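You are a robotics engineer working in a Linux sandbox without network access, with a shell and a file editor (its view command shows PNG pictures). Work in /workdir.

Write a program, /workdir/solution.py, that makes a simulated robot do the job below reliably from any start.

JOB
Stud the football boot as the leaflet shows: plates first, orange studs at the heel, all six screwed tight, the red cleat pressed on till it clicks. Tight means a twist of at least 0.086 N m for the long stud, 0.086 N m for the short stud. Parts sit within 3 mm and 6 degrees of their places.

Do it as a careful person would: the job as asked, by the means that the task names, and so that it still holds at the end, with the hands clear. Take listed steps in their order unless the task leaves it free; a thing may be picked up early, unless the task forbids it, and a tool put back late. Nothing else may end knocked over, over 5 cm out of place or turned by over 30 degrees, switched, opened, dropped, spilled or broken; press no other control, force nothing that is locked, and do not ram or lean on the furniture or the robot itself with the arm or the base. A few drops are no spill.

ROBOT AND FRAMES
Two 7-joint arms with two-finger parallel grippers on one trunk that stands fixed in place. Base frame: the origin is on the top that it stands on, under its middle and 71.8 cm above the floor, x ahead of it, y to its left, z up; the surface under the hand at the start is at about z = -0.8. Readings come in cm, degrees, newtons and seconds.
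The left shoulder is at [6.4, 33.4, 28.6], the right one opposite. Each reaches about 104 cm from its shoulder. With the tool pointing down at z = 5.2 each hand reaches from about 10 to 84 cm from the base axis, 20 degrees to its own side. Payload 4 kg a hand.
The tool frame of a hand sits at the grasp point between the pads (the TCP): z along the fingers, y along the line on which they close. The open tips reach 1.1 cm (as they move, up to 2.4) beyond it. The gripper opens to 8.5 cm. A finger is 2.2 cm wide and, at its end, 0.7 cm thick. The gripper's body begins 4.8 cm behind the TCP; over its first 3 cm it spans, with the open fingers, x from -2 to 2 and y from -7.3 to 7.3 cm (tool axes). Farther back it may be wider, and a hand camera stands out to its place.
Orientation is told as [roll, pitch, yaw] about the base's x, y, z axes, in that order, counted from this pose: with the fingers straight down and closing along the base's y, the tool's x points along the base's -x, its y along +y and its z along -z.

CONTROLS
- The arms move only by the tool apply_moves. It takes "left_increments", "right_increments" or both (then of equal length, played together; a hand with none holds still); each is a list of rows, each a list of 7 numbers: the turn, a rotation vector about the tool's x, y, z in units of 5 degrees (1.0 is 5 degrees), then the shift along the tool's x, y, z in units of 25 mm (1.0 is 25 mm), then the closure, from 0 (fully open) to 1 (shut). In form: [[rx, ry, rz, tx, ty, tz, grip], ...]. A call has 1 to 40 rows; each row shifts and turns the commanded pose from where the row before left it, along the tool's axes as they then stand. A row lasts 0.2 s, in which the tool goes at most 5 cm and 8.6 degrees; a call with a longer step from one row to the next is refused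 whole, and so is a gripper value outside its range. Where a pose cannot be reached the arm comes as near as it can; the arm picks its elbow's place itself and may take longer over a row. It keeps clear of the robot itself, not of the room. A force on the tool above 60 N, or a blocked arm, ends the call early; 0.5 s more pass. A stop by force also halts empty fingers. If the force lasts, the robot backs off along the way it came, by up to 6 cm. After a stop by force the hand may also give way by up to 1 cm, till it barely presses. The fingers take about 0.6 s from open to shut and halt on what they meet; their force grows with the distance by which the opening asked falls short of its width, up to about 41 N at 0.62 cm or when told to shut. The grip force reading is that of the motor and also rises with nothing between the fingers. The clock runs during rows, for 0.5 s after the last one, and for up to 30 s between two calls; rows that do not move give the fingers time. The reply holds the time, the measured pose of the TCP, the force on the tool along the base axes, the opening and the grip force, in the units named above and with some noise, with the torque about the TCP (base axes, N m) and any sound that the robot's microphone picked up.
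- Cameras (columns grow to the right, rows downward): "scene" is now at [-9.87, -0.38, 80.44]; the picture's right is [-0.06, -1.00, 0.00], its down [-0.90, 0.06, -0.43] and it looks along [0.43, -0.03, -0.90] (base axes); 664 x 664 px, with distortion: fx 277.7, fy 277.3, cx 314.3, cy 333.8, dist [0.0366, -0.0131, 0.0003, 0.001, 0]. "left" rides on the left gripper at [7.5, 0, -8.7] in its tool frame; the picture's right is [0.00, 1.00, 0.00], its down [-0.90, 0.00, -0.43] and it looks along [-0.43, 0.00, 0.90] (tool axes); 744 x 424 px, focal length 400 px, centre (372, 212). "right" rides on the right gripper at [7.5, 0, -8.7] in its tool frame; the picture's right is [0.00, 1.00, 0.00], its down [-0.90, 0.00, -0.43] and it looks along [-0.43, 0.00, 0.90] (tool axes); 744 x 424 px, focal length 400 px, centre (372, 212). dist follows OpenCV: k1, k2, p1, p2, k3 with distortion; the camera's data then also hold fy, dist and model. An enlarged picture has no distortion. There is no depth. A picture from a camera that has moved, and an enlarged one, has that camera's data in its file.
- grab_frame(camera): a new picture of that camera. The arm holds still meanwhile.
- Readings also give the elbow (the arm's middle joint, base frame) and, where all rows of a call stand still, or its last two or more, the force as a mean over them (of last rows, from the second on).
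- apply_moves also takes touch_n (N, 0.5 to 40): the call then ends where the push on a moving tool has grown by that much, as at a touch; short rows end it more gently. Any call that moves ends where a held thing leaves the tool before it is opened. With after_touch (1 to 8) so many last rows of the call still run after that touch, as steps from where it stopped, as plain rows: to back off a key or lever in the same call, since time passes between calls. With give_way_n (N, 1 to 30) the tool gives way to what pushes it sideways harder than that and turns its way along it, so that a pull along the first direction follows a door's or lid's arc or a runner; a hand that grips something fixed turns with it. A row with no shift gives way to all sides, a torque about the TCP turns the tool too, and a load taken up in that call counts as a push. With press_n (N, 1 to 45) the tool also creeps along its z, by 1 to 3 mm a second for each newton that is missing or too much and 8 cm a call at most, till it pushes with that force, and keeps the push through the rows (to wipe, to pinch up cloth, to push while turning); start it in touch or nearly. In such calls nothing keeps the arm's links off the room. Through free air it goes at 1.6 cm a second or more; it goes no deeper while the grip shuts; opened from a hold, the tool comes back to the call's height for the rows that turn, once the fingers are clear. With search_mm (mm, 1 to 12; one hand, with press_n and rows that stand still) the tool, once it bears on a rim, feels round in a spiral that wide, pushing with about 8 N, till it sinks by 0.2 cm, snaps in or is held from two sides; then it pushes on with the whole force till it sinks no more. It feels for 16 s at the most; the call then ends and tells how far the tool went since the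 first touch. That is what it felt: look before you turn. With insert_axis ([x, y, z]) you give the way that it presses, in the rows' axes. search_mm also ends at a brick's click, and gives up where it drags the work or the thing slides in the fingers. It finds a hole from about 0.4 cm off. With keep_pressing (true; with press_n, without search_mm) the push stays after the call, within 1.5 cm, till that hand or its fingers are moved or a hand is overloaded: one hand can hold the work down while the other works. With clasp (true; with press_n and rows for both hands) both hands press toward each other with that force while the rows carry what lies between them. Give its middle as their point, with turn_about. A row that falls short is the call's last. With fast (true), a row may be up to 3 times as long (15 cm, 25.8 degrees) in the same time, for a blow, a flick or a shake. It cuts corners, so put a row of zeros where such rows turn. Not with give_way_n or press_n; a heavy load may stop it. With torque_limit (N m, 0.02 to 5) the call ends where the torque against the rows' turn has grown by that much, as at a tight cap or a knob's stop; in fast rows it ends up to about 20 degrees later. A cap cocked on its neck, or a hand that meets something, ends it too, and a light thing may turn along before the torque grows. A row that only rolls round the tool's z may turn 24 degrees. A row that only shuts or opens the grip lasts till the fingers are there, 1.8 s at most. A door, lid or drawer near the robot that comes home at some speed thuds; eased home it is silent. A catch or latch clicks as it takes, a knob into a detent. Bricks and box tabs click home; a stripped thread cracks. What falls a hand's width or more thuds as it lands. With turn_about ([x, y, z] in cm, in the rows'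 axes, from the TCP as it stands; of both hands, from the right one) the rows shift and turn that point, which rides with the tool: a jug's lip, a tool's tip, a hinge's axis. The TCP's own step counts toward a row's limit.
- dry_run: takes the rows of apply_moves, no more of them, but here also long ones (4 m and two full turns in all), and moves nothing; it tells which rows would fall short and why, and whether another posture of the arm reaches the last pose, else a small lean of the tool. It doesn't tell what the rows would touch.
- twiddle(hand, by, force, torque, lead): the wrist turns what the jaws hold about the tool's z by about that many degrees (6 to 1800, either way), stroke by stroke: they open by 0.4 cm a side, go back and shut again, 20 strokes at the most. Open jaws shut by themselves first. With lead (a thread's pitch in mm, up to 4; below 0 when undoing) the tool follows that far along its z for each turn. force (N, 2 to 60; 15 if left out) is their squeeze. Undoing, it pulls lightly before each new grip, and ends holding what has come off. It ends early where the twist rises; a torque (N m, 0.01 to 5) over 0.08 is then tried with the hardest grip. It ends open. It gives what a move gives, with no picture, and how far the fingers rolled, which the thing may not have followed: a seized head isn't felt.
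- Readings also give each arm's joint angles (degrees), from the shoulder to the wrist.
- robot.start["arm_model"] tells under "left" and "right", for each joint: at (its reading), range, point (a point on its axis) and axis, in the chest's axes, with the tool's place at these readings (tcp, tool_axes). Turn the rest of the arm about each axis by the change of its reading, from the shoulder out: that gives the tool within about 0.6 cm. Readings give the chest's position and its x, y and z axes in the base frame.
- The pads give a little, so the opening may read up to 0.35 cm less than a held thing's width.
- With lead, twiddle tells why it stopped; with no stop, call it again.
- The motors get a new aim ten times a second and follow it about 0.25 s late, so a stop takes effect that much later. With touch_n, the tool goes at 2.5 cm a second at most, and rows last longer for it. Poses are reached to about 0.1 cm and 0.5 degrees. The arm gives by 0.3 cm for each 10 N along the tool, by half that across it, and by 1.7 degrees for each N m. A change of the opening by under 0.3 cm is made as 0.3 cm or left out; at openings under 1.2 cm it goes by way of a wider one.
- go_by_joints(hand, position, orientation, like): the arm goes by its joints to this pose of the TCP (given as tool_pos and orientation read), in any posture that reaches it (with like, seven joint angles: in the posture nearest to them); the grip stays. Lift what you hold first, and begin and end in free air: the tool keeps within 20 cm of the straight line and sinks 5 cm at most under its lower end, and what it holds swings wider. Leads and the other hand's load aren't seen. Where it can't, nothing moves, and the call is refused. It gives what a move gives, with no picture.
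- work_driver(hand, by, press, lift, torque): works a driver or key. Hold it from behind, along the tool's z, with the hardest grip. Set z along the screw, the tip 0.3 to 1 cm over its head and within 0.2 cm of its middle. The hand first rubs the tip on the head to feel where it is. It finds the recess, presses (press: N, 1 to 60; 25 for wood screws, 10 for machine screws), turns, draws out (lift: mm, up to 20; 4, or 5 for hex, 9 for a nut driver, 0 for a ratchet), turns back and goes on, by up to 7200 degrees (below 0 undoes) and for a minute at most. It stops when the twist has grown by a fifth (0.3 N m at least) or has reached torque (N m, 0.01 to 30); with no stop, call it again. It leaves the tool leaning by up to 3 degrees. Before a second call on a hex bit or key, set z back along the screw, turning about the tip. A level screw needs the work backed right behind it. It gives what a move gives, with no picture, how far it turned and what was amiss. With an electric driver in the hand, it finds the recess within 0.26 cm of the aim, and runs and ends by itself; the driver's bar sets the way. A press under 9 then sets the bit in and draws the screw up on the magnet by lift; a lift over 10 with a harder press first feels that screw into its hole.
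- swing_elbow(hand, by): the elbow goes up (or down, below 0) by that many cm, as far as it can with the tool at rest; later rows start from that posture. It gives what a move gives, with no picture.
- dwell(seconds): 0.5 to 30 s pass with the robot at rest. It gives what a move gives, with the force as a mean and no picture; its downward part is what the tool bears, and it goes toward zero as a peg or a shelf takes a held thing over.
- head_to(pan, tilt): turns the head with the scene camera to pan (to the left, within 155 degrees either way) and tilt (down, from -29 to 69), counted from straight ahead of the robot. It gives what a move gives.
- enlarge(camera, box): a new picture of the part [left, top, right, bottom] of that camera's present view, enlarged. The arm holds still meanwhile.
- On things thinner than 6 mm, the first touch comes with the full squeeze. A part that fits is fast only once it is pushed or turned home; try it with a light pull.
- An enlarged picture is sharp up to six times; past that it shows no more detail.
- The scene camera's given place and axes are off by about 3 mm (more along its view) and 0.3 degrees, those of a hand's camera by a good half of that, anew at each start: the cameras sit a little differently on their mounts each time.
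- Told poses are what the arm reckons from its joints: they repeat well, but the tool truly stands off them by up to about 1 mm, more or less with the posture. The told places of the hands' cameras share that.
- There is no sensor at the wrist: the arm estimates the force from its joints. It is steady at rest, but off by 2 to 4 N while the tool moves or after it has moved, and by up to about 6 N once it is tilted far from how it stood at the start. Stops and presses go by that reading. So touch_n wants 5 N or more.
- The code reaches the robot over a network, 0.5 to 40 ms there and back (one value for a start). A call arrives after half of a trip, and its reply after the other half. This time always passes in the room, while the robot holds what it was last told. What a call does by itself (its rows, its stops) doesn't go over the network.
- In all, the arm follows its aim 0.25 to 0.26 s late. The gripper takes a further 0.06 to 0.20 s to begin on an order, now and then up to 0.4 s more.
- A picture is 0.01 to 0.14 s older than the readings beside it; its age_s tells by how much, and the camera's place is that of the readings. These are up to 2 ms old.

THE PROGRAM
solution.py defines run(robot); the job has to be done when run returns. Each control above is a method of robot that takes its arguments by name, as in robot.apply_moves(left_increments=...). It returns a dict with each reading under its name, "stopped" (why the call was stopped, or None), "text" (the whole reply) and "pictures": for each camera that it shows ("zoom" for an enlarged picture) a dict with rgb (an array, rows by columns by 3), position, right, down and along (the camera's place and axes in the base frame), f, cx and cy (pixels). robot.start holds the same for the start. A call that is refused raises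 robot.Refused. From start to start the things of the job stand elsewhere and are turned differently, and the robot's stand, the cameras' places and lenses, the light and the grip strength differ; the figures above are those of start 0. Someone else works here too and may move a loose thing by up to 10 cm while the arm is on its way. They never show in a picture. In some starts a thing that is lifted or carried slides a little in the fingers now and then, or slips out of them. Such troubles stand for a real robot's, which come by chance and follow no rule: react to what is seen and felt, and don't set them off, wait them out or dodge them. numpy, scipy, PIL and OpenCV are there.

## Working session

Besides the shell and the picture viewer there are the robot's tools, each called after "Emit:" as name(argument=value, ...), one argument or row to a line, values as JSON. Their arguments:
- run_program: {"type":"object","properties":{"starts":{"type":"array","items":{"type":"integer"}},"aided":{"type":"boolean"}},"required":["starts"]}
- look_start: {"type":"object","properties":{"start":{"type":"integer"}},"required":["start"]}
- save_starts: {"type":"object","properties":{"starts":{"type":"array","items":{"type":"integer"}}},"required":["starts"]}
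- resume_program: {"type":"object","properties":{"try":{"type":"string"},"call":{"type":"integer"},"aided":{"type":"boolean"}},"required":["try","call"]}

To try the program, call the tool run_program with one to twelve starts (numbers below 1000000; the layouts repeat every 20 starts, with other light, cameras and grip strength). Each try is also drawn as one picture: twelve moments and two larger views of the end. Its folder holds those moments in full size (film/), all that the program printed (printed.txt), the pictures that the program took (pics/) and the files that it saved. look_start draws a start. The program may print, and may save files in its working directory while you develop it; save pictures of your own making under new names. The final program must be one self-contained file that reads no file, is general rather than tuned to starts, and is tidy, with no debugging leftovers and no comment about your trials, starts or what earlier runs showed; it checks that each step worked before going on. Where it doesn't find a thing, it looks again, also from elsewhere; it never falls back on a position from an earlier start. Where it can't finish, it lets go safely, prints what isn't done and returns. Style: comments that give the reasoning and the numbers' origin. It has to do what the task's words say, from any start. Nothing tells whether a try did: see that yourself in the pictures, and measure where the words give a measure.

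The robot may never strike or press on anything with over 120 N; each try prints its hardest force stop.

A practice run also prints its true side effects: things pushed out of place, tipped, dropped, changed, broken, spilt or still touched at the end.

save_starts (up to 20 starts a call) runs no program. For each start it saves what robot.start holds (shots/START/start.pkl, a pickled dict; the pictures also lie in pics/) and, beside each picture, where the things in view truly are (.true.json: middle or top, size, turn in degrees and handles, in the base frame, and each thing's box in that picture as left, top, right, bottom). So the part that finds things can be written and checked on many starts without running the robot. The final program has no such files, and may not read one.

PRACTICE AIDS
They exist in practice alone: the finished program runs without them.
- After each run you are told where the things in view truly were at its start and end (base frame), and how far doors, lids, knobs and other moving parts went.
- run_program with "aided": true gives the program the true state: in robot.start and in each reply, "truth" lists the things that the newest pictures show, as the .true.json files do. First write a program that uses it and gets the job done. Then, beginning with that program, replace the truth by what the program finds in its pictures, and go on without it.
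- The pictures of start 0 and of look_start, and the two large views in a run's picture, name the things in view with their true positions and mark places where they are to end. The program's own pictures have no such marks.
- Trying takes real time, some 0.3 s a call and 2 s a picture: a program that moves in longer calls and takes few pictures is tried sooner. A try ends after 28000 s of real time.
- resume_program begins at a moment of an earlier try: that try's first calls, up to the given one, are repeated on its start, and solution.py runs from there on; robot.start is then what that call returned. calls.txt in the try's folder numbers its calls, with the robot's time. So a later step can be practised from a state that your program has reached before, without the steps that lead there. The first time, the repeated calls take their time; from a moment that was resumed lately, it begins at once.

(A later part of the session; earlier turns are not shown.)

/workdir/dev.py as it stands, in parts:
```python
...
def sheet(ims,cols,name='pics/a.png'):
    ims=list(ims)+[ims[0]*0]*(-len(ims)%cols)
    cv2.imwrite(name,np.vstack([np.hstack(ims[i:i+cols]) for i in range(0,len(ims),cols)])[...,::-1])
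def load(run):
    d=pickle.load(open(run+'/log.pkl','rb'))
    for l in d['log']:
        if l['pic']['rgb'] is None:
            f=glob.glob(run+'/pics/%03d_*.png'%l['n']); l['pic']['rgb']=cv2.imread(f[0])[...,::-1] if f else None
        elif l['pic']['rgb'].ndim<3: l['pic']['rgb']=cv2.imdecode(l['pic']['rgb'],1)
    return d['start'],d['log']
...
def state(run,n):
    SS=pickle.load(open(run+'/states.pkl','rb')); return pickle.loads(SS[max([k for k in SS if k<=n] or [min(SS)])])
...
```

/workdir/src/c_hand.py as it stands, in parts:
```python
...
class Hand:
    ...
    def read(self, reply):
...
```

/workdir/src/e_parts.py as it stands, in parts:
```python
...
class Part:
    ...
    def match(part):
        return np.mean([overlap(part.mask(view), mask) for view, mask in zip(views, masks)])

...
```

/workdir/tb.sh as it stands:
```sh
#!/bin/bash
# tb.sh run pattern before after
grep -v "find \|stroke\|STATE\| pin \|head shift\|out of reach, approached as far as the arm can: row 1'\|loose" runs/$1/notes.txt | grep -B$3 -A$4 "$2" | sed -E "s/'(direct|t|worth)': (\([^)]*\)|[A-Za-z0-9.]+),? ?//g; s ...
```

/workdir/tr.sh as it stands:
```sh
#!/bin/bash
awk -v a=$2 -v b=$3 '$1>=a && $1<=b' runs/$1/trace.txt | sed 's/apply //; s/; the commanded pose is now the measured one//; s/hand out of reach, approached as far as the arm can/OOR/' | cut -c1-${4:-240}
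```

```bash
cd /workdir && ./tr.sh 030_start211 37 50 | cut -c1-150; python - <<'E'
import pickle,glob,numpy as np
for run in sorted(glob.glob('runs/030_*')+glob.glob('runs/028_*')):
    try: L=pickle.load(open(run+'/log.pkl','rb'))['log']
    except: continue
    last=None; out=[]
    for l in L:
        for t in l['truth'] or []:
            if t['name']=='lamp head':
                c=np.array(t['centre'])
                if last is None or np.linalg.norm(c-last[1])>0.3: out.append((last and last[0],l['n'],c.tolist()))
                last=l['n'],c; T=t
    print(run[5:],out)
print({k:v for k,v in T.items()})
print({t['name']:(t['centre'],t.get('size')) for l in L for t in l['truth'] or [] if 'stud' not in t['name']})
E
```

```text
37 92.8 l 17  [33.08,7.53,36.16] [0.0,0.1,173.5] F [0.4,0.0,0.3] T -0.13 g 8.51 0.1 q [42,8,-2,88,0,84,-37] footb [26.0,7.2,7.1] y-97.0 t0 
38 grab_frame left cal
39 94.3 l 4  [26.49,12.31,33.06] [0.0,0.1,172.5] F [1.1,-0.4,1.3] T -0.01 g 8.51 0.0 q [42,-2,-3,104,0,78,-37] footb [26.0,7.2,7.1] y-97.0 t0 
40 96.0 l 6  [26.46,12.28,19.65] [0.0,0.0,172.5] F [-0.8,-0.5,1.5] T -0.04 g 8.51 0.1 q [41,7,-4,122,1,51,-38] footb [26.0,7.2,7.1] y-97.0 t0 
41 97.5 l 2  [26.46,12.28,19.66] [0.0,0.0,172.5] F [-1.0,-0.4,1.3] T -0.04 g 1.28 0.1 q [41,7,-4,122,1,51,-38] footb [26.0,7.2,7.1] y-97.0 t0 
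42 98.5 l 2  [26.5,12.29,17.66] [0.0,0.0,172.5] F [-0.3,-0.3,1.9] T 0.05 g 1.28 0.1 q [41,9,-4,125,1,47,-39] footb [26.0,7.2,7.1] y-97.0 t0 
43 106.9 l 40 {'touch_n': 5} [26.61,12.05,16.23] [0.0,0.1,172.5] F [-0.5,-1.2,3.3] T -0.09 g 1.28 0.5 q [44,11,-1,126,0,44,-38] footb [26.0,7.2,7.0] y
44 108.1 l 26 {'touch_n': 5} [26.59,12.06,16.28] [0.0,0.0,172.5] F [-0.1,-0.3,2.0] T -0.11 g 1.28 0.3 q [44,10,-1,126,0,44,-38] footb [26.0,7.2,7.0] y
45 109.2 l 3  [26.5,12.07,21.21] [0.0,0.1,172.6] F [-0.6,-0.2,0.6] T -0.28 g 1.28 0.1 q [44,5,-1,121,0,54,-38] footb [26.0,7.2,7.1] y-97.0 t0 
46 110.8 l 2  [26.51,12.06,21.2] [0.0,0.0,172.6] F [-0.5,-0.1,0.4] T -0.26 g 8.51 0.1 q [44,5,-1,120,0,54,-38] footb [26.0,7.2,7.1] y-97.0 t0 
47 112.9 l 8  [26.54,12.06,41.79] [0.0,0.1,172.6] F [-0.4,0.0,-0.1] T -0.19 g 8.51 0.2 q [43,-3,-2,89,0,94,-38] footb [26.0,7.2,7.1] y-97.0 t0 
48 115.1 l 8  [31.59,-1.45,41.71] [-0.1,-0.2,126.8] F [-0.9,0.3,2.8] T -0.15 g 8.51 0.0 q [47,17,-9,67,3,97,-2] footb [26.0,7.2,7.1] y-97.0 t0 
49 116.0 l 2  [31.56,-1.12,41.88] [0.0,-0.1,126.9] F [-1.0,0.1,0.3] T -0.22 g 8.51 0.1 q [47,16,-9,67,3,97,-2] footb [26.0,7.2,7.1] y-97.0 t0 
50 enlarge left cal
028_start0 [(None, 5, [65.0, 46.0, 33.5])]
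028_start102 [(None, 60, [74.8, 42.7, 33.9])]
028_start104 [(None, 62, [74.1, 42.1, 33.5])]
028_start105 [(None, 63, [74.6, 43.1, 33.5])]
028_start106 [(None, 6, [62.8, 48.5, 33.5])]
028_start108 [(None, 5, [64.3, 52.7, 34.1])]
028_start111 [(None, 5, [69.2, 48.4, 33.7])]
028_start112 [(None, 120, [75.3, 37.8, 33.9])]
028_start118 [(None, 6, [69.4, 47.2, 33.6])]
028_start119 [(None, 7, [68.0, 49.0, 34.1])]
030_start118 [(None, 6, [69.4, 47.2, 33.6])]
030_start201 [(None, 7, [62.1, 48.9, 34.3]), (895, 897, [65.1, 43.8, 34.0]), (899, 901, [69.5, 40.4, 33.9]), (901, 903, [66.8, 49.9, 34.8]), (903, 905, [65.7, 43.5, 31.8])]
030_start202 [(None, 62, [74.8, 42.7, 34.3])]
030_start205 [(None, 5, [69.2, 38.4, 34.3]), (244, 272, [69.8, 34.5, 34.3])]
030_start207 [(None, 7, [71.8, 43.1, 34.1])]
030_start211 [(None, 9, [69.2, 48.4, 33.4])]
030_start214 [(None, 7, [69.8, 48.2, 33.7]), (220, 223, [70.5, 48.6, 34.1]), (223, 225, [68.0, 52.3, 33.7]), (685, 688, [71.7, 49.6, 33.0]), (688, 690, [68.9, 57.8, 32.0]), (690, 692, [71.9, 44.6, 31.9])]
030_start219 [(None, 9, [68.0, 49.0, 34.1]), (1235, 1237, [68.5, 47.9, 34.2]), (1237, 1239, [67.0, 53.2, 33.9]), (1239, 1242, [70.3, 43.1, 33.8])]
{'name': 'lamp head', 'centre': [70.3, 43.1, 33.8], 'handles': [[71.5, 44.5, 36.5]], 'moves': 'turns', 'axis': [0.66, -0.75, 0.0], 'pivot': [74.8, 51.0, 38.5], 'now': 2.0, 'shut_open': [0.0, 30.0]}
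{'football boot': ([25.3, 5.9, 7.8], [25.4, 12.0, 16.2]), 'centre cleat': ([25.3, 7.1, 15.6], [2.2, 2.2, 1.6]), 'lamp head': ([70.3, 43.1, 33.8], None), 'nail brush': ([40.2, 63.0, 1.5], [9.5, 3.6, 3.4]), 'sponge': ([31.9, 62.5, 1.4], None), 'bar of soap': ([21.1, 61.7, 2.2], [8.7, 5.7, 3.0]), 'lamp switch': ([73.7, 47.2, 41.3], None), 'sticker': ([36.4, 9.5, -0.2], [4.8, 2.5, 0.0]), 'football boot leaflet': ([51.5, -17.4, 13.0], [42.0, 19.3, 26.5]), 'right desk drawer': ([6.4, -16.5, -9.7], None), 'right trainer': ([41.4, 46.4, 4.5], [25.8, 9.5, 9.5]), 'black tin lid': ([18.7, 46.6, 1.4], [7.6, 7.4, 1.1]), 'black polish tin': ([18.7, 46.6, 0.7], [7.2, 7.2, 1.9]), 'left desk drawer': ([6.3, 33.5, -9.7], None), 'right insole': ([62.1, 20.7, 0.4], [12.5, 6.6, 0.4]), 'left insole': ([61.7, 21.7, 0.0], [12.5, 6.6, 0.4]), 'yellow toothbrush': ([58.7, 30.4, 0.5], [18.3, 1.3, 1.5]), 'wash bowl': ([58.1, 56.7, 4.2], [16.5, 16.5, 8.9]), 'left trainer': ([66.2, 41.7, 5.1], [25.8, 9.5, 10.6]), 'dish lid': ([75.8, -69.1, 2.6], [17.4, 17.4, 5.8]), 'desk lamp': ([80.4, 54.7, 19.7], [15.1, 15.1, 39.8])}
```

```bash
cd /workdir && grep -n "^4[34] \|^1[3-7] " runs/030_start211/trace.txt | cut -c1-330; grep " cal " runs/030_start211/notes.txt runs/028_start111/notes.txt | cut -c1-200; grep "^4[1-6] " runs/028_start111/trace.txt | cut -c1-150; sed -n 42,45p runs/030_start211/calls.txt | cut -c1-300
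```

```text
13:13 37.9 apply r 23  [32.49,7.84,35.89] [0.3,0.3,173.2] F [-0.1,0.5,-0.2] T 0.0 g 8.51 0.0 q [42,26,-26,65,12,91,-73] footb [26.0,7.2,7.1] y-97.0 t0 
14:14 grab_frame right cal
15:15 39.3 apply r 4  [26.6,12.11,32.95] [-0.2,0.2,172.6] F [0.3,0.4,-0.6] T 0.06 g 8.51 0.0 q [50,28,-26,69,12,86,-82] footb [26.0,7.2,7.1] y-97.0 t0 
16:16 41.0 apply r 6  [26.63,12.23,20.14] [0.0,0.1,172.6] F [0.0,-0.6,-0.5] T -0.09 g 8.51 0.0 q [51,33,-24,85,14,65,-85] footb [26.0,7.2,7.1] y-97.0 t0 
17:17 42.6 apply r 2  [26.63,12.23,20.15] [0.0,0.1,172.6] F [0.0,-0.6,-0.4] T -0.09 g 1.32 0.1 q [51,33,-24,85,14,65,-85] footb [26.0,7.2,7.1] y-97.0 t0 
43:43 106.9 apply l 40 {'touch_n': 5} [26.61,12.05,16.23] [0.0,0.1,172.5] F [-0.5,-1.2,3.3] T -0.09 g 1.28 0.5 q [44,11,-1,126,0,44,-38] footb [26.0,7.2,7.0] y-97.0 t0 ['stopped in row 40 (left hand): the force on the tool passed its limit at 60 N (the readings are from after the stop); the commanded pose is now the measured one
44:44 108.1 apply l 26 {'touch_n': 5} [26.59,12.06,16.28] [0.0,0.0,172.5] F [-0.1,-0.3,2.0] T -0.11 g 1.28 0.3 q [44,10,-1,126,0,44,-38] footb [26.0,7.2,7.0] y-97.0 t0 ['touch']
runs/030_start211/notes.txt:33 79s cal right [ 26.06 8.4 13.88 263.33 -0.05 -0.18 0.29 0.01 0.01 -0.06] [0.9 0.85 0.86 0.8 ]
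runs/030_start211/notes.txt:57 130s cal left [ 26.11 8.34 13.83 262.79 0.04 -0.04 0.15 0.16 0. 0.42] [0.79 0.78 0.74 0.82]
runs/028_start111/notes.txt:31 69s cal right [ 26.17 8.36 14.27 262.85 -0.07 -0.22 0.17 -0.12 -0.13 0.17] [0.82 0.85 0.77 0.85]
runs/028_start111/notes.txt:53 116s cal left [ 26.13 8.35 14.24 262.85 0.06 -0.06 -0.03 -0.18 -0.13 0.19] [0.63 0.7 0.73 0.67]
41 94.7 apply l 26 {'touch_n': 5} [26.6,12.15,16.69] [0.0,-0.1,172.9] F [-0.6,-1.3,0.2] T 0.01 g 1.27 0.1 q [46,10,1,125,0,45,-38] footb [26.0,7.2,7.4
42 95.8 apply l 3  [26.66,12.15,21.64] [0.0,-0.1,172.9] F [-0.9,0.6,-1.9] T -0.03 g 1.27 0.2 q [46,5,1,120,0,55,-38] footb [26.0,7.2,7.5] y-97.0 t0 
43 97.3 apply l 2  [26.65,12.14,21.64] [0.0,-0.1,172.9] F [-0.8,0.6,-2.0] T -0.02 g 8.52 0.0 q [46,5,1,120,0,55,-38] footb [26.0,7.2,7.5] y-97.0 t0 
44 98.3 apply l 2  [26.65,12.16,24.28] [0.0,0.0,172.9] F [-1.7,0.3,-2.9] T 0.0 g 8.52 0.1 q [45,3,0,117,0,61,-38] footb [26.0,7.2,7.5] y-97.0 t0 
45 103.0 apply l 21  [24.95,5.94,24.26] [-0.1,0.0,26.6] F [-0.5,0.6,-3.1] T -0.02 g 8.52 0.1 q [41,8,-16,111,3,61,96] footb [26.0,7.2,7.5] y-97.0 t0 
46 enlarge left cal
42 98.5 s apply_moves
43 106.9 s apply_moves
44 108.1 s apply_moves
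45 109.2 s apply_moves
```

```bash
cd /workdir && ./tr.sh 030_start201 878 897 | grep -v "enlarge\|grab" | cut -c1-135; echo; ./tr.sh 030_start214 205 223 | grep -v "enlarge\|grab" | cut -c1-135
```

```text
878 1508.9 r 2  [23.53,-5.67,25.22] [-0.2,0.0,-175.1] F [-0.2,-0.1,1.2] T 0.01 g 2.39 0.0 q [52,6,-5,111,0,63,-53] short [22.2,-5.8,16.
879 1511.2 r 9  [22.28,-5.83,25.19] [0.4,-0.1,-121.2] F [0.5,0.2,0.1] T -0.02 g 2.39 0.0 q [49,6,-11,112,2,63,-2] short [22.2,-5.8,16.5
880 1512.3 r 3  [22.28,-5.89,20.74] [-0.1,-0.1,-120.8] F [0.9,-0.3,0.9] T 0.08 g 2.39 0.0 q [49,9,-11,117,2,54,-2] short [22.2,-5.8,16.
881 1514.2 r 7  [22.28,-5.89,37.99] [-0.1,0.0,-120.9] F [-0.1,0.1,0.3] T 0.04 g 2.39 0.1 q [47,1,-12,92,0,87,0] short [22.2,-5.8,16.5] 
882 1519.5 r 20  [35.81,-62.61,38.0] [-0.1,-0.1,135.1] F [0.5,1.0,0.6] T -0.04 g 2.39 0.2 q [-17,16,39,77,-10,90,10] long  [11.3,-24.1,
886 1523.3 l 15  [52.71,19.62,32.94] [0.0,-0.1,139.8] F [-0.2,0.0,-0.6] T 0.21 g 2.69 0.0 q [2,26,-24,70,10,85,16] lamp  [62.1,48.9,34.
887 1525.0 l 2  [52.69,19.59,32.95] [0.0,-0.1,139.8] F [0.0,0.3,-0.6] T 0.21 g 8.51 0.1 q [2,26,-24,70,10,85,16] lamp  [62.1,48.9,34.3]
889 1528.0 l 12  [52.67,35.2,32.97] [0.1,0.1,-139.9] F [-0.6,0.0,-0.5] T -0.04 g 8.51 0.2 q [-6,22,-5,75,2,83,-39] lamp  [62.1,48.9,34.
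891 1536.2 l 3  [52.69,35.22,38.07] [0.1,0.2,-140.0] F [0.4,0.2,-1.4] T -0.05 g 8.51 0.0 q [-6,21,-5,66,2,92,-39] lamp  [62.1,48.9,34.3
892 1538.8 l 10  [35.61,62.74,38.01] [0.2,0.1,-134.9] F [0.7,-1.1,-1.4] T 0.15 g 8.51 0.0 q [-40,14,7,76,-2,89,2] lamp  [62.1,48.9,34.3
896 1542.9 l 15  [58.38,21.59,32.92] [0.0,-0.2,140.0] F [1.4,-0.8,-1.4] T 0.06 g 8.51 0.1 q [3,33,-19,58,10,90,21] lamp  [65.1,43.8,34.

205 388.5 l 2  [33.28,23.19,5.81] [0.1,0.1,-74.0] F [1.8,0.0,2.6] T 0.04 g 1.75 0.0 q [25,26,7,135,-8,20,-117] black [33.2,23.2,1.9] y-
206 389.4 l 2  [33.27,23.2,5.6] [0.1,0.1,-74.0] F [2.5,0.2,2.5] T 0.12 g 1.75 0.0 q [25,26,6,135,-8,19,-117] black [33.2,23.2,1.9] y-74
207 392.2 l 11 {'touch_n': 5} [33.31,23.26,4.16] [0.1,0.1,-74.0] F [1.5,1.2,2.9] T 0.12 g 1.75 0.2 q [24,29,6,135,-9,16,-116] black [33
208 393.3 l 2  [33.31,23.26,4.18] [0.1,0.1,-74.0] F [1.1,0.8,1.9] T 0.02 g 0.79 31.6 q [24,29,6,135,-9,16,-116] black [33.3,23.3,1.9] y
209 395.4 l 8 {'touch_n': 12} [33.28,23.26,5.66] [0.1,0.1,-74.0] F [0.3,0.5,-0.7] T -0.09 g 0.79 31.8 q [25,26,7,135,-8,19,-117] black 
210 397.4 l 7  [33.27,23.24,21.09] [0.1,0.1,-74.0] F [0.3,0.8,-0.3] T -0.08 g 0.79 31.8 q [31,4,12,122,-1,54,-124] black [33.3,23.3,18.
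211 398.7 l 4  [28.33,13.99,21.01] [-0.2,0.0,-91.2] F [1.3,1.5,0.2] T 0.0 g 1.19 0.1 q [42,5,2,121,0,54,-128] blue  [28.1,1.9,14.9] y-9
212 399.9 l 2  [28.32,13.97,21.0] [-0.2,0.0,-90.8] F [1.3,1.7,0.4] T 0.15 g 0.0 25.9 q [42,5,2,121,0,54,-129] blue  [28.1,1.9,14.9] y-9
213 401.0 l 3  [28.35,13.99,24.02] [-0.2,0.0,-90.8] F [1.7,0.8,-1.7] T -0.13 g 0.0 25.2 q [42,3,2,117,0,60,-129] blue  [28.1,1.9,14.9] 
214 402.2 l 2  [28.35,13.99,24.02] [-0.2,0.0,-90.8] F [1.7,0.8,-1.7] T -0.12 g 2.28 0.1 q [42,3,2,117,0,60,-129] blue  [28.1,1.9,14.9] 
215 403.7 l 5  [28.35,13.98,27.01] [-0.1,0.0,-90.8] F [0.6,1.1,-0.7] T -0.11 g 2.28 0.0 q [41,1,1,113,0,66,-129] blue  [28.1,1.9,14.9] 
216 405.2 l 5  [28.27,14.0,38.03] [-0.1,0.0,-90.8] F [1.8,1.1,-0.2] T -0.04 g 2.28 0.0 q [41,-3,1,96,0,87,-129] blue  [28.1,1.9,14.9] y
217 409.3 l 17  [35.66,62.74,38.06] [0.3,0.1,-135.0] F [1.7,-0.8,1.1] T 0.05 g 2.28 0.0 q [-22,15,33,77,-8,90,9] spong [33.7,60.9,1.0] 
221 416.5 l 11  [60.43,40.64,32.93] [-0.3,0.0,159.9] F [1.4,1.4,0.0] T -0.04 g 2.28 0.2 q [-1,34,14,56,-8,91,33] lamp  [69.8,48.2,33.7]
222 418.1 l 2  [60.35,40.58,32.95] [-0.3,0.0,160.0] F [-0.7,-0.4,0.0] T -0.08 g 8.48 0.1 q [-1,34,14,56,-8,91,33] lamp  [70.5,48.6,34.1
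```

```bash
cd /workdir && ./tr.sh 030_start205 302 306 | cut -c1-150; ./tr.sh 030_start205 487 488 | cut -c1-150; ./tb.sh 030_start205 "passed its limit" 2 0 220; ./tb.sh 030_start205 "stopped on its way" 1 0 220 | tail -2;  ./tb.sh 030_start201 "stopped on its way" 3 0 220 | grep grasp; grep -c . runs/030_start201/notes.txt; grep "stopped on its way" runs/030_start20[15]/notes.txt | cut -c1-50
```

```text
302 enlarge left measure black plate
303 572.0 l 2  [51.28,54.35,33.01] [0.1,0.0,-120.0] F [-1.4,-0.1,-2.3] T 0.07 g 3.67 0.1 q [-12,27,22,69,-10,86,-27] lamp  [69.8,34.5,34.3] yNone tNon
304 575.0 l 12  [42.61,41.01,33.0] [0.0,0.0,165.2] F [-0.5,0.4,-0.5] T 0.09 g 3.67 0.0 q [-8,9,5,92,-1,79,28] right [42.5,37.9,4.7] y-33.0 t0 
305 577.3 l 10  [42.71,40.96,10.9] [0.4,0.2,165.2] F [-1.2,0.3,1.8] T -0.06 g 3.76 1.6 q [-10,25,4,116,-3,38,31] right [42.5,37.9,4.6] y-33.0 t0 ['sto
306 580.0 l 11  [42.62,40.92,37.94] [0.3,0.2,165.2] F [-2.6,-0.4,-1.0] T -0.02 g 3.67 0.1 q [-9,8,5,84,-1,88,28] lamp  [69.8,34.5,34.3] yNone tNone 
487 931.9 l 6  [42.22,40.23,32.96] [-9.3,1.8,-121.1] F [-0.3,0.7,-1.0] T -0.02 g 1.84 0.1 q [13,13,24,89,2,85,-49] right [41.8,37.6,4.7] y-33.0 t0 
488 934.4 l 10  [42.78,40.2,10.3] [-9.3,1.8,-120.6] F [0.1,-0.1,3.9] T 0.04 g 1.84 0.0 q [9,30,21,112,-4,46,-47] right [41.9,37.5,4.5] y-33.0 t1 ['sto
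302 563s black plate [42.56 41.02 0.17] 88.25 0.37 0.43
302 563s grasp left [42.56 41.02 2.46] [ 0. 0. -1.] [ 0.97 -0.26 0. ] 12.33 3.7 {lean: 0, rest: 0.0, set_lean: 0.0, drop: 0, } 0.08, 4.39 [ 31.57, -19.77, 4.76], [ 0., 0., -1.]
305 575s TEXT [stopped in row 10 left hand: the force on the tool passed its limit at 60 N the readings are from after the stop; the commanded pose is now the measured one]
--
485 924s black plate [42.06 40.66 0.4 ] 81.81 0.32 0.46
485 924s grasp left [42.27 40.29 2.69] [-0.12 0.11 -0.99] [0.51 0.86 0.03] 6.9 1.8 {lean: -80, rest: -0.0, set_lean: -40.0, drop: 0, } 0.07, 6.53 [39.66, 5.17, 3.05], [-0.6 , -0.22, -0.77]
488 932s TEXT [stopped in row 10 left hand: the force on the tool passed its limit at 60 N the readings are from after the stop; the commanded pose is now the measured one]
488 932s TEXT [stopped in row 10 left hand: the force on the tool passed its limit at 60 N the readings are from after the stop; the commanded pose is now the measured one]
488 934s TROUBLE the left hand was stopped on its way
543 917s grasp left [ 11.27 -23.23 2.89] [-0.07 -0.29 -0.95] [ 0.72 -0.67 0.15] -9.82 2.7 {lean: -80, rest: -90.0, set_lean: 10.0, drop: 0, } 0.01, 0.17 [ 23.78, -27.29, 3.66], [-0.16, -0.06, -0.98]
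560 962s grasp left [ 11.24 -23.24 2.88] [-0.07 -0.29 -0.95] [ 0.73 -0.67 0.15] -16.06 2.7 {lean: -80, rest: -90.0, set_lean: 10.0, drop: 0, } 0.00, 0.16 [ 23.75, -27.29, 3.66], [-0.16, -0.06, -0.98]
577 1008s grasp left [ 11.24 -23.24 2.89] [-0.07 -0.29 -0.95] [ 0.72 -0.68 0.15] -21.97 2.7 {lean: -80, rest: -90.0, set_lean: 10.0, drop: 0, } 0.00, 0.16 [ 23.75, -27.31, 3.66], [-0.16, -0.06, -0.98]
599 1060s grasp left [ 11.25 -23.22 2.88] [-0.07 -0.29 -0.95] [ 0.72 -0.68 0.15] -27.75 2.7 {lean: -80, rest: -90.0, set_lean: 10.0, drop: 0, } 0.00, 0.19 [ 23.78, -27.27, 3.66], [-0.16, -0.06, -0.98]
947 1637s grasp left [ 11.26 -23.22 2.89] [-0.07 -0.29 -0.95] [ 0.72 -0.67 0.15] -33.73 2.7 {lean: -80, rest: -90.0, set_lean: 10.0, drop: 0, } 0.01, 0.18 [ 23.37, -24.17, 3.66], [-0.13, -0.11, -0.98]
964 1687s grasp left [ 11.24 -23.23 2.88] [-0.07 -0.29 -0.95] [ 0.72 -0.67 0.15] -39.9 2.7 {lean: -80, rest: -90.0, set_lean: 10.0, drop: 0, } 0.00, 0.18 [ 23.34, -24.21, 3.66], [-0.13, -0.11, -0.98]
981 1734s grasp left [ 11.25 -23.22 2.88] [-0.07 -0.29 -0.95] [ 0.72 -0.68 0.15] -45.78 2.7 {lean: -80, rest: -90.0, set_lean: 10.0, drop: 0, } 0.00, 0.19 [ 23.36, -24.19, 3.66], [-0.13, -0.11, -0.98]
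999 1782s grasp left [ 11.26 -23.22 2.89] [-0.07 -0.29 -0.95] [ 0.72 -0.68 0.15] -51.66 2.7 {lean: -80, rest: -90.0, set_lean: 10.0, drop: 0, } 0.00, 0.19 [ 23.37, -24.18, 3.66], [-0.13, -0.11, -0.98]
597
runs/030_start201/notes.txt:548 944s TROUBLE the l
runs/030_start201/notes.txt:565 988s TROUBLE the l
runs/030_start201/notes.txt:582 1034s TROUBLE the 
runs/030_start201/notes.txt:604 1085s TROUBLE the 
runs/030_start201/notes.txt:952 1667s TROUBLE the 
runs/030_start201/notes.txt:969 1715s TROUBLE the 
runs/030_start201/notes.txt:986 1762s TROUBLE the 
runs/030_start201/notes.txt:1004 1808s TROUBLE the
runs/030_start205/notes.txt:305 577s TROUBLE the l
runs/030_start205/notes.txt:466 893s TROUBLE the l
runs/030_start205/notes.txt:488 934s TROUBLE the l
```

```bash
cd /workdir && for a in "201 177 180" "219 245 248" "205 156 159" "118 361 364" "207 98 101" "207 221 224"; do set -- $a; ./tr.sh 030_start$1 $(($2+1)) $(($3-1)) | sed 's/T .*\] \([a-z]\)/\1/' | cut -c1-150; done; python - <<'E'
exec(open('dev.py').read())
ims=[]
for k,n in ((201,172),(219,240),(205,151),(118,356),(207,93),(207,216)):
    st,L=load('runs/030_start%d'%k); l=[l for l in L if l['n']==n][0]; ims.append(cv2.resize(l['pic']['rgb'],None,fx=0.6,fy=0.6))
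    print(k,[(t['name'],t['centre'],t['yaw'],t['tilt']) for t in l['truth'] if 'plate' in t['name']], np.round(state('runs/030_start%d'%k,n)['places'][3],1))
sheet(ims,3)
E
```

```text
178 318.8 l 11 {'touch_n': 5} [33.25,17.77,3.66] [0.2,-20.2,125.1] F [1.0,0.0,-0.1] y-55.0 t0 ['touch']
179 320.4 l 8 {'touch_n': 5} [33.25,17.76,3.66] [0.2,-20.2,125.1] F [1.0,0.2,-0.1] y-55.0 t0 ['touch']
246 453.6 l 10 {'touch_n': 5} [30.47,21.91,4.27] [-0.3,-20.0,-170.5] F [1.6,2.4,2.1] y-80.0 t0 ['touch']
247 455.2 l 22 {'touch_n': 5} [30.46,21.91,4.27] [-0.3,-20.0,-170.5] F [1.3,2.4,2.0] y-80.0 t0 ['touch']
157 299.2 l 11 {'touch_n': 5} [33.53,12.87,3.18] [0.2,9.9,83.6] F [-0.6,-0.8,1.7] y-95.0 t10 ['touch']
158 300.9 l 8 {'touch_n': 5} [33.55,12.86,3.18] [0.2,9.9,83.6] F [-0.7,0.5,0.5] y-95.0 t10 ['touch']
362 681.0 l 11 {'touch_n': 5} [30.51,22.17,2.81] [-0.2,-38.5,-92.1] F [0.4,-1.0,1.8] y-92.0 t21 ['touch']
363 682.5 l 17 {'touch_n': 5} [30.53,22.17,2.81] [-0.1,-38.4,-92.1] F [0.6,0.0,2.1] y-92.0 t21 ['touch']
99 190.6 l 11 {'touch_n': 5} [42.32,14.86,2.83] [0.1,-0.1,-177.9] F [-0.1,0.0,0.6] y92.0 t0 ['touch']
100 192.5 l 13 {'touch_n': 5} [42.31,14.85,2.83] [0.1,-0.1,-177.9] F [0.2,-0.2,0.4] y92.0 t0 ['touch']
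222 412.8 l 11 {'touch_n': 5} [36.12,14.98,2.53] [0.2,50.1,86.3] F [-0.3,-0.5,2.5] y-94.0 t0 ['touch']
223 414.5 l 11 {'touch_n': 5} [36.05,14.94,2.54] [0.2,50.1,86.3] F [-0.8,-1.2,2.8] y-93.0 t0 ['touch']
201 [('black stud plate', [29.6, 21.2, 2.0], -79.0, 15), ('blue stud plate', [32.4, 18.8, 1.3], -55.0, 0), ('green stud plate', [24.3, -5.7, 15.5], -85.0, 0), ('stud plate board', [26.2, 25.7, 0.9], -88.0, 0)] [26.2 25.8 -0.1  2.2]
219 [('black stud plate', [30.1, 21.8, 1.1], -80.0, 0), ('blue stud plate', [25.3, 2.8, 15.3], -88.0, 0), ('green stud plate', [25.7, -2.9, 15.3], -88.0, 0), ('stud plate board', [29.4, 29.1, 0.8], -94.0, 0)] [ 29.1  29.1  -0.3 176.3]
205 [('black stud plate', [28.3, 18.5, 2.5], -94.0, 0), ('blue stud plate', [33.5, 12.6, 0.8], -96.0, 4), ('green stud plate', [28.4, 12.5, 0.5], -101.0, 0), ('stud plate board', [28.6, 22.5, 0.9], -94.0, 0)] [ 28.8  22.5  -0.1 175.8]
118 [('black stud plate', [27.9, -21.3, 0.6], 30.0, 180), ('blue stud plate', [26.5, 3.8, 14.8], -89.0, 0), ('green stud plate', [30.5, 21.0, 0.2], -92.0, 21), ('stud plate board', [29.5, 29.6, 0.2], -92.0, 0)] [ 29.4  29.5  -0.8 177.9]
207 [('black stud plate', [32.1, 20.2, 2.3], -92.0, 0), ('blue stud plate', [37.3, 28.0, 2.3], -92.0, 0), ('green stud plate', [42.4, 14.9, 0.3], 92.0, 0), ('stud plate board', [32.2, 24.2, 0.7], -92.0, 0)] [ 32.1  24.1  -0.3 178.4]
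207 [('black stud plate', [32.1, 20.2, 2.3], -92.0, 0), ('blue stud plate', [36.1, 14.1, 0.3], -94.0, 0), ('green stud plate', [29.8, -6.8, 15.3], 90.0, 0), ('stud plate board', [32.2, 24.2, 0.7], -92.0, 0)] [ 32.1  24.1  -0.3 178.4]
```

View /workdir/pics/a.png

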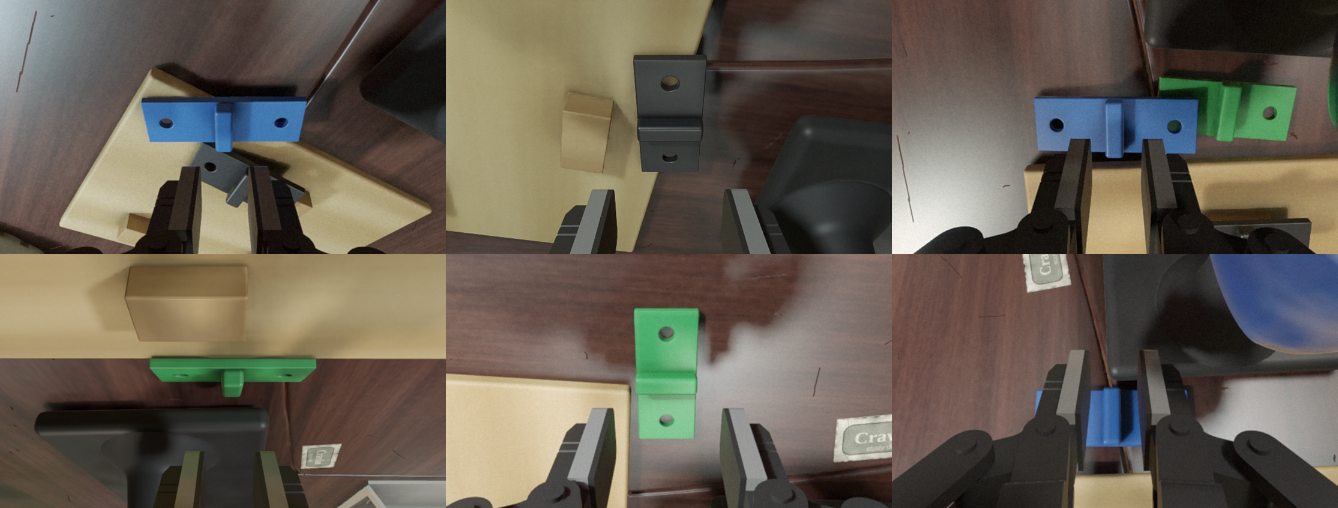

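```bash
cd /workdir && cat > t43.py <<'E'
exec(open('dev.py').read())
NM={'green':'green stud','blue ':'blue stud','black':'black stud','red c':'centre','long ':'long','short':'short'}
good={};bad=[]
for run in sorted(glob.glob('runs/030_*')+glob.glob('runs/028_*')):
    L=pickle.load(open(run+'/log.pkl','rb'))['log']
    for line in open(run+'/notes.txt'):
        m=re.match(r'(\d+) \S+ (\w+ (?:plate|stud|cleat)) \[(.*?)\] (\S+) (\S+) (\S+)',line)
        if m:
            n=int(m[1]); c=np.array(m[3].split(),float); tilt,sh,co=map(float,m.groups()[3:])
            T=[t for l in L if n-8<=l['n']<=n for t in l['truth'] or [] if t['name'].startswith(NM[m[2][:5]])]
            t=min(T,key=lambda t:np.linalg.norm(t['centre']-c),default=None)
            d=np.linalg.norm(t['centre']-c) if t else 99
            if d<0.7 and abs(t['tilt']-tilt)<12: good.setdefault(m[2][:5],[]).append((sh,co))
            elif sh>0.2 and co>0.3: bad.append((run[5:].replace('_start',':'),n,m[2][:5],np.round(c[:2]).tolist(),round(d,1),round(tilt),t and t['tilt'],sh,co))
for k,v in good.items(): print(k,len(v),np.percentile(v,[0,5,50],axis=0).T.round(2).tolist())
seen=set()
for b in bad:
    key=b[0],b[2],str(b[3]),b[5]//20
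    if key not in seen: print(*b)
    seen.add(key)
E
python t43.py; ./tb.sh 030_start118 "missed" 3 0 200 | head -12
```

```text
green 43 [[0.45, 0.48, 0.8], [0.88, 0.88, 0.9]]
blue  38 [[0.53, 0.58, 0.76], [0.91, 0.91, 0.93]]
black 28 [[0.46, 0.56, 0.77], [0.65, 0.78, 0.86]]
red c 68 [[0.48, 0.67, 0.85], [0.62, 0.88, 0.95]]
long  75 [[0.64, 0.77, 0.86], [0.54, 0.62, 0.78]]
short 108 [[0.66, 0.72, 0.88], [0.24, 0.8, 0.88]]
030:118 330 black [28.0, -21.0] 0.6 0 180 0.43 0.85
030:118 473 black [21.0, 47.0] 72.5 19 180 0.26 0.9
030:118 489 black [31.0, -25.0] 0.6 0 180 0.48 0.85
030:118 534 black [28.0, -27.0] 0.5 0 180 0.53 0.89
030:201 890 short [43.0, 27.0] 36.0 133 0 0.26 0.66
030:201 916 short [43.0, 28.0] 36.2 162 0 0.25 0.75
030:201 1017 short [43.0, 28.0] 36.1 119 0 0.24 0.78
030:201 1035 short [43.0, 28.0] 36.0 123 0 0.26 0.75
030:201 1048 short [45.0, 28.0] 37.4 76 0 0.29 0.73
030:202 232 black [21.0, 0.0] 25.0 171 180 0.27 0.96
030:202 313 black [21.0, 2.0] 23.4 83 180 0.62 0.85
030:205 281 black [39.0, -7.0] 23.2 89 168 0.24 0.52
030:205 302 black [43.0, 41.0] 33.0 88 168 0.37 0.43
030:205 315 green [37.0, 53.0] 42.1 0 0 0.27 0.91
030:205 329 green [36.0, 54.0] 42.2 15 0 0.23 0.87
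030:205 343 green [36.0, 53.0] 41.7 155 0 0.25 0.91
030:205 390 green [36.0, 56.0] 44.8 157 0 0.27 0.89
030:205 462 black [45.0, 41.0] 33.6 84 180 0.42 0.37
030:205 476 black [42.0, 40.0] 32.1 87 180 0.42 0.41
030:205 485 black [42.0, 41.0] 32.2 82 180 0.32 0.46
030:205 498 black [44.0, 40.0] 32.9 86 180 0.46 0.39
030:207 303 black [25.0, -5.0] 21.2 167 12 0.23 0.99
030:211 254 black [20.0, 2.0] 21.4 84 178 0.58 0.87
030:211 267 black [20.0, 1.0] 22.6 167 178 0.21 0.98
030:211 281 black [20.0, 0.0] 22.6 171 178 0.21 0.98
030:211 300 black [20.0, 1.0] 22.2 84 178 0.64 0.89
030:214 231 black [24.0, -2.0] 22.3 174 176 0.32 0.99
030:214 644 short [52.0, 28.0] 38.1 126 0 0.25 0.74
030:214 716 short [52.0, 29.0] 38.3 124 0 0.21 0.77
030:219 1230 short [51.0, 32.0] 26.1 131 90 0.29 0.77
330 629s grasp right [ 28.02 -21.32 3.57] [-0.15 -0.09 -0.98] [ 0.85 0.49 -0.17] 18.7 1.8 {lean: -10, rest: 0, set_lean: 0, } 1.05, 2.75 [ 28.02, -21.32, 3.57], [-0.15, -0.09, -0.98]
334 638s near [ 27.89 -21.42 1.14] [ 0.03 -0.01 -0.03] 0.43 0.88
342 648s closed [ 0.06 -0.01 0.15] 0.0
343 649s TROUBLE the fingers missed the black plate
--
489 898s grasp right [ 31.09 -24.47 3.61] [-0.15 -0.09 -0.98] [ 0.86 0.49 -0.17] 18.72 1.8 {lean: -10, rest: 0, set_lean: 0, } 1.10, 2.65 [ 31.09, -24.47, 3.61], [-0.15, -0.09, -0.98]
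493 906s near [ 30.95 -24.56 1.18] [ 0.02 0. -0.03] 0.61 0.88
500 915s closed [0.02 0.03 0.07] 0.0
501 916s TROUBLE the fingers missed the black plate
--
515 942s near [ 30.98 -24.7 1.21] [-0.05 -0.04 0.01] 0.62 0.89
522 950s TEXT [stopped in row 1 right hand: the held thing left the tool; the commanded pose is now the measured one]
```

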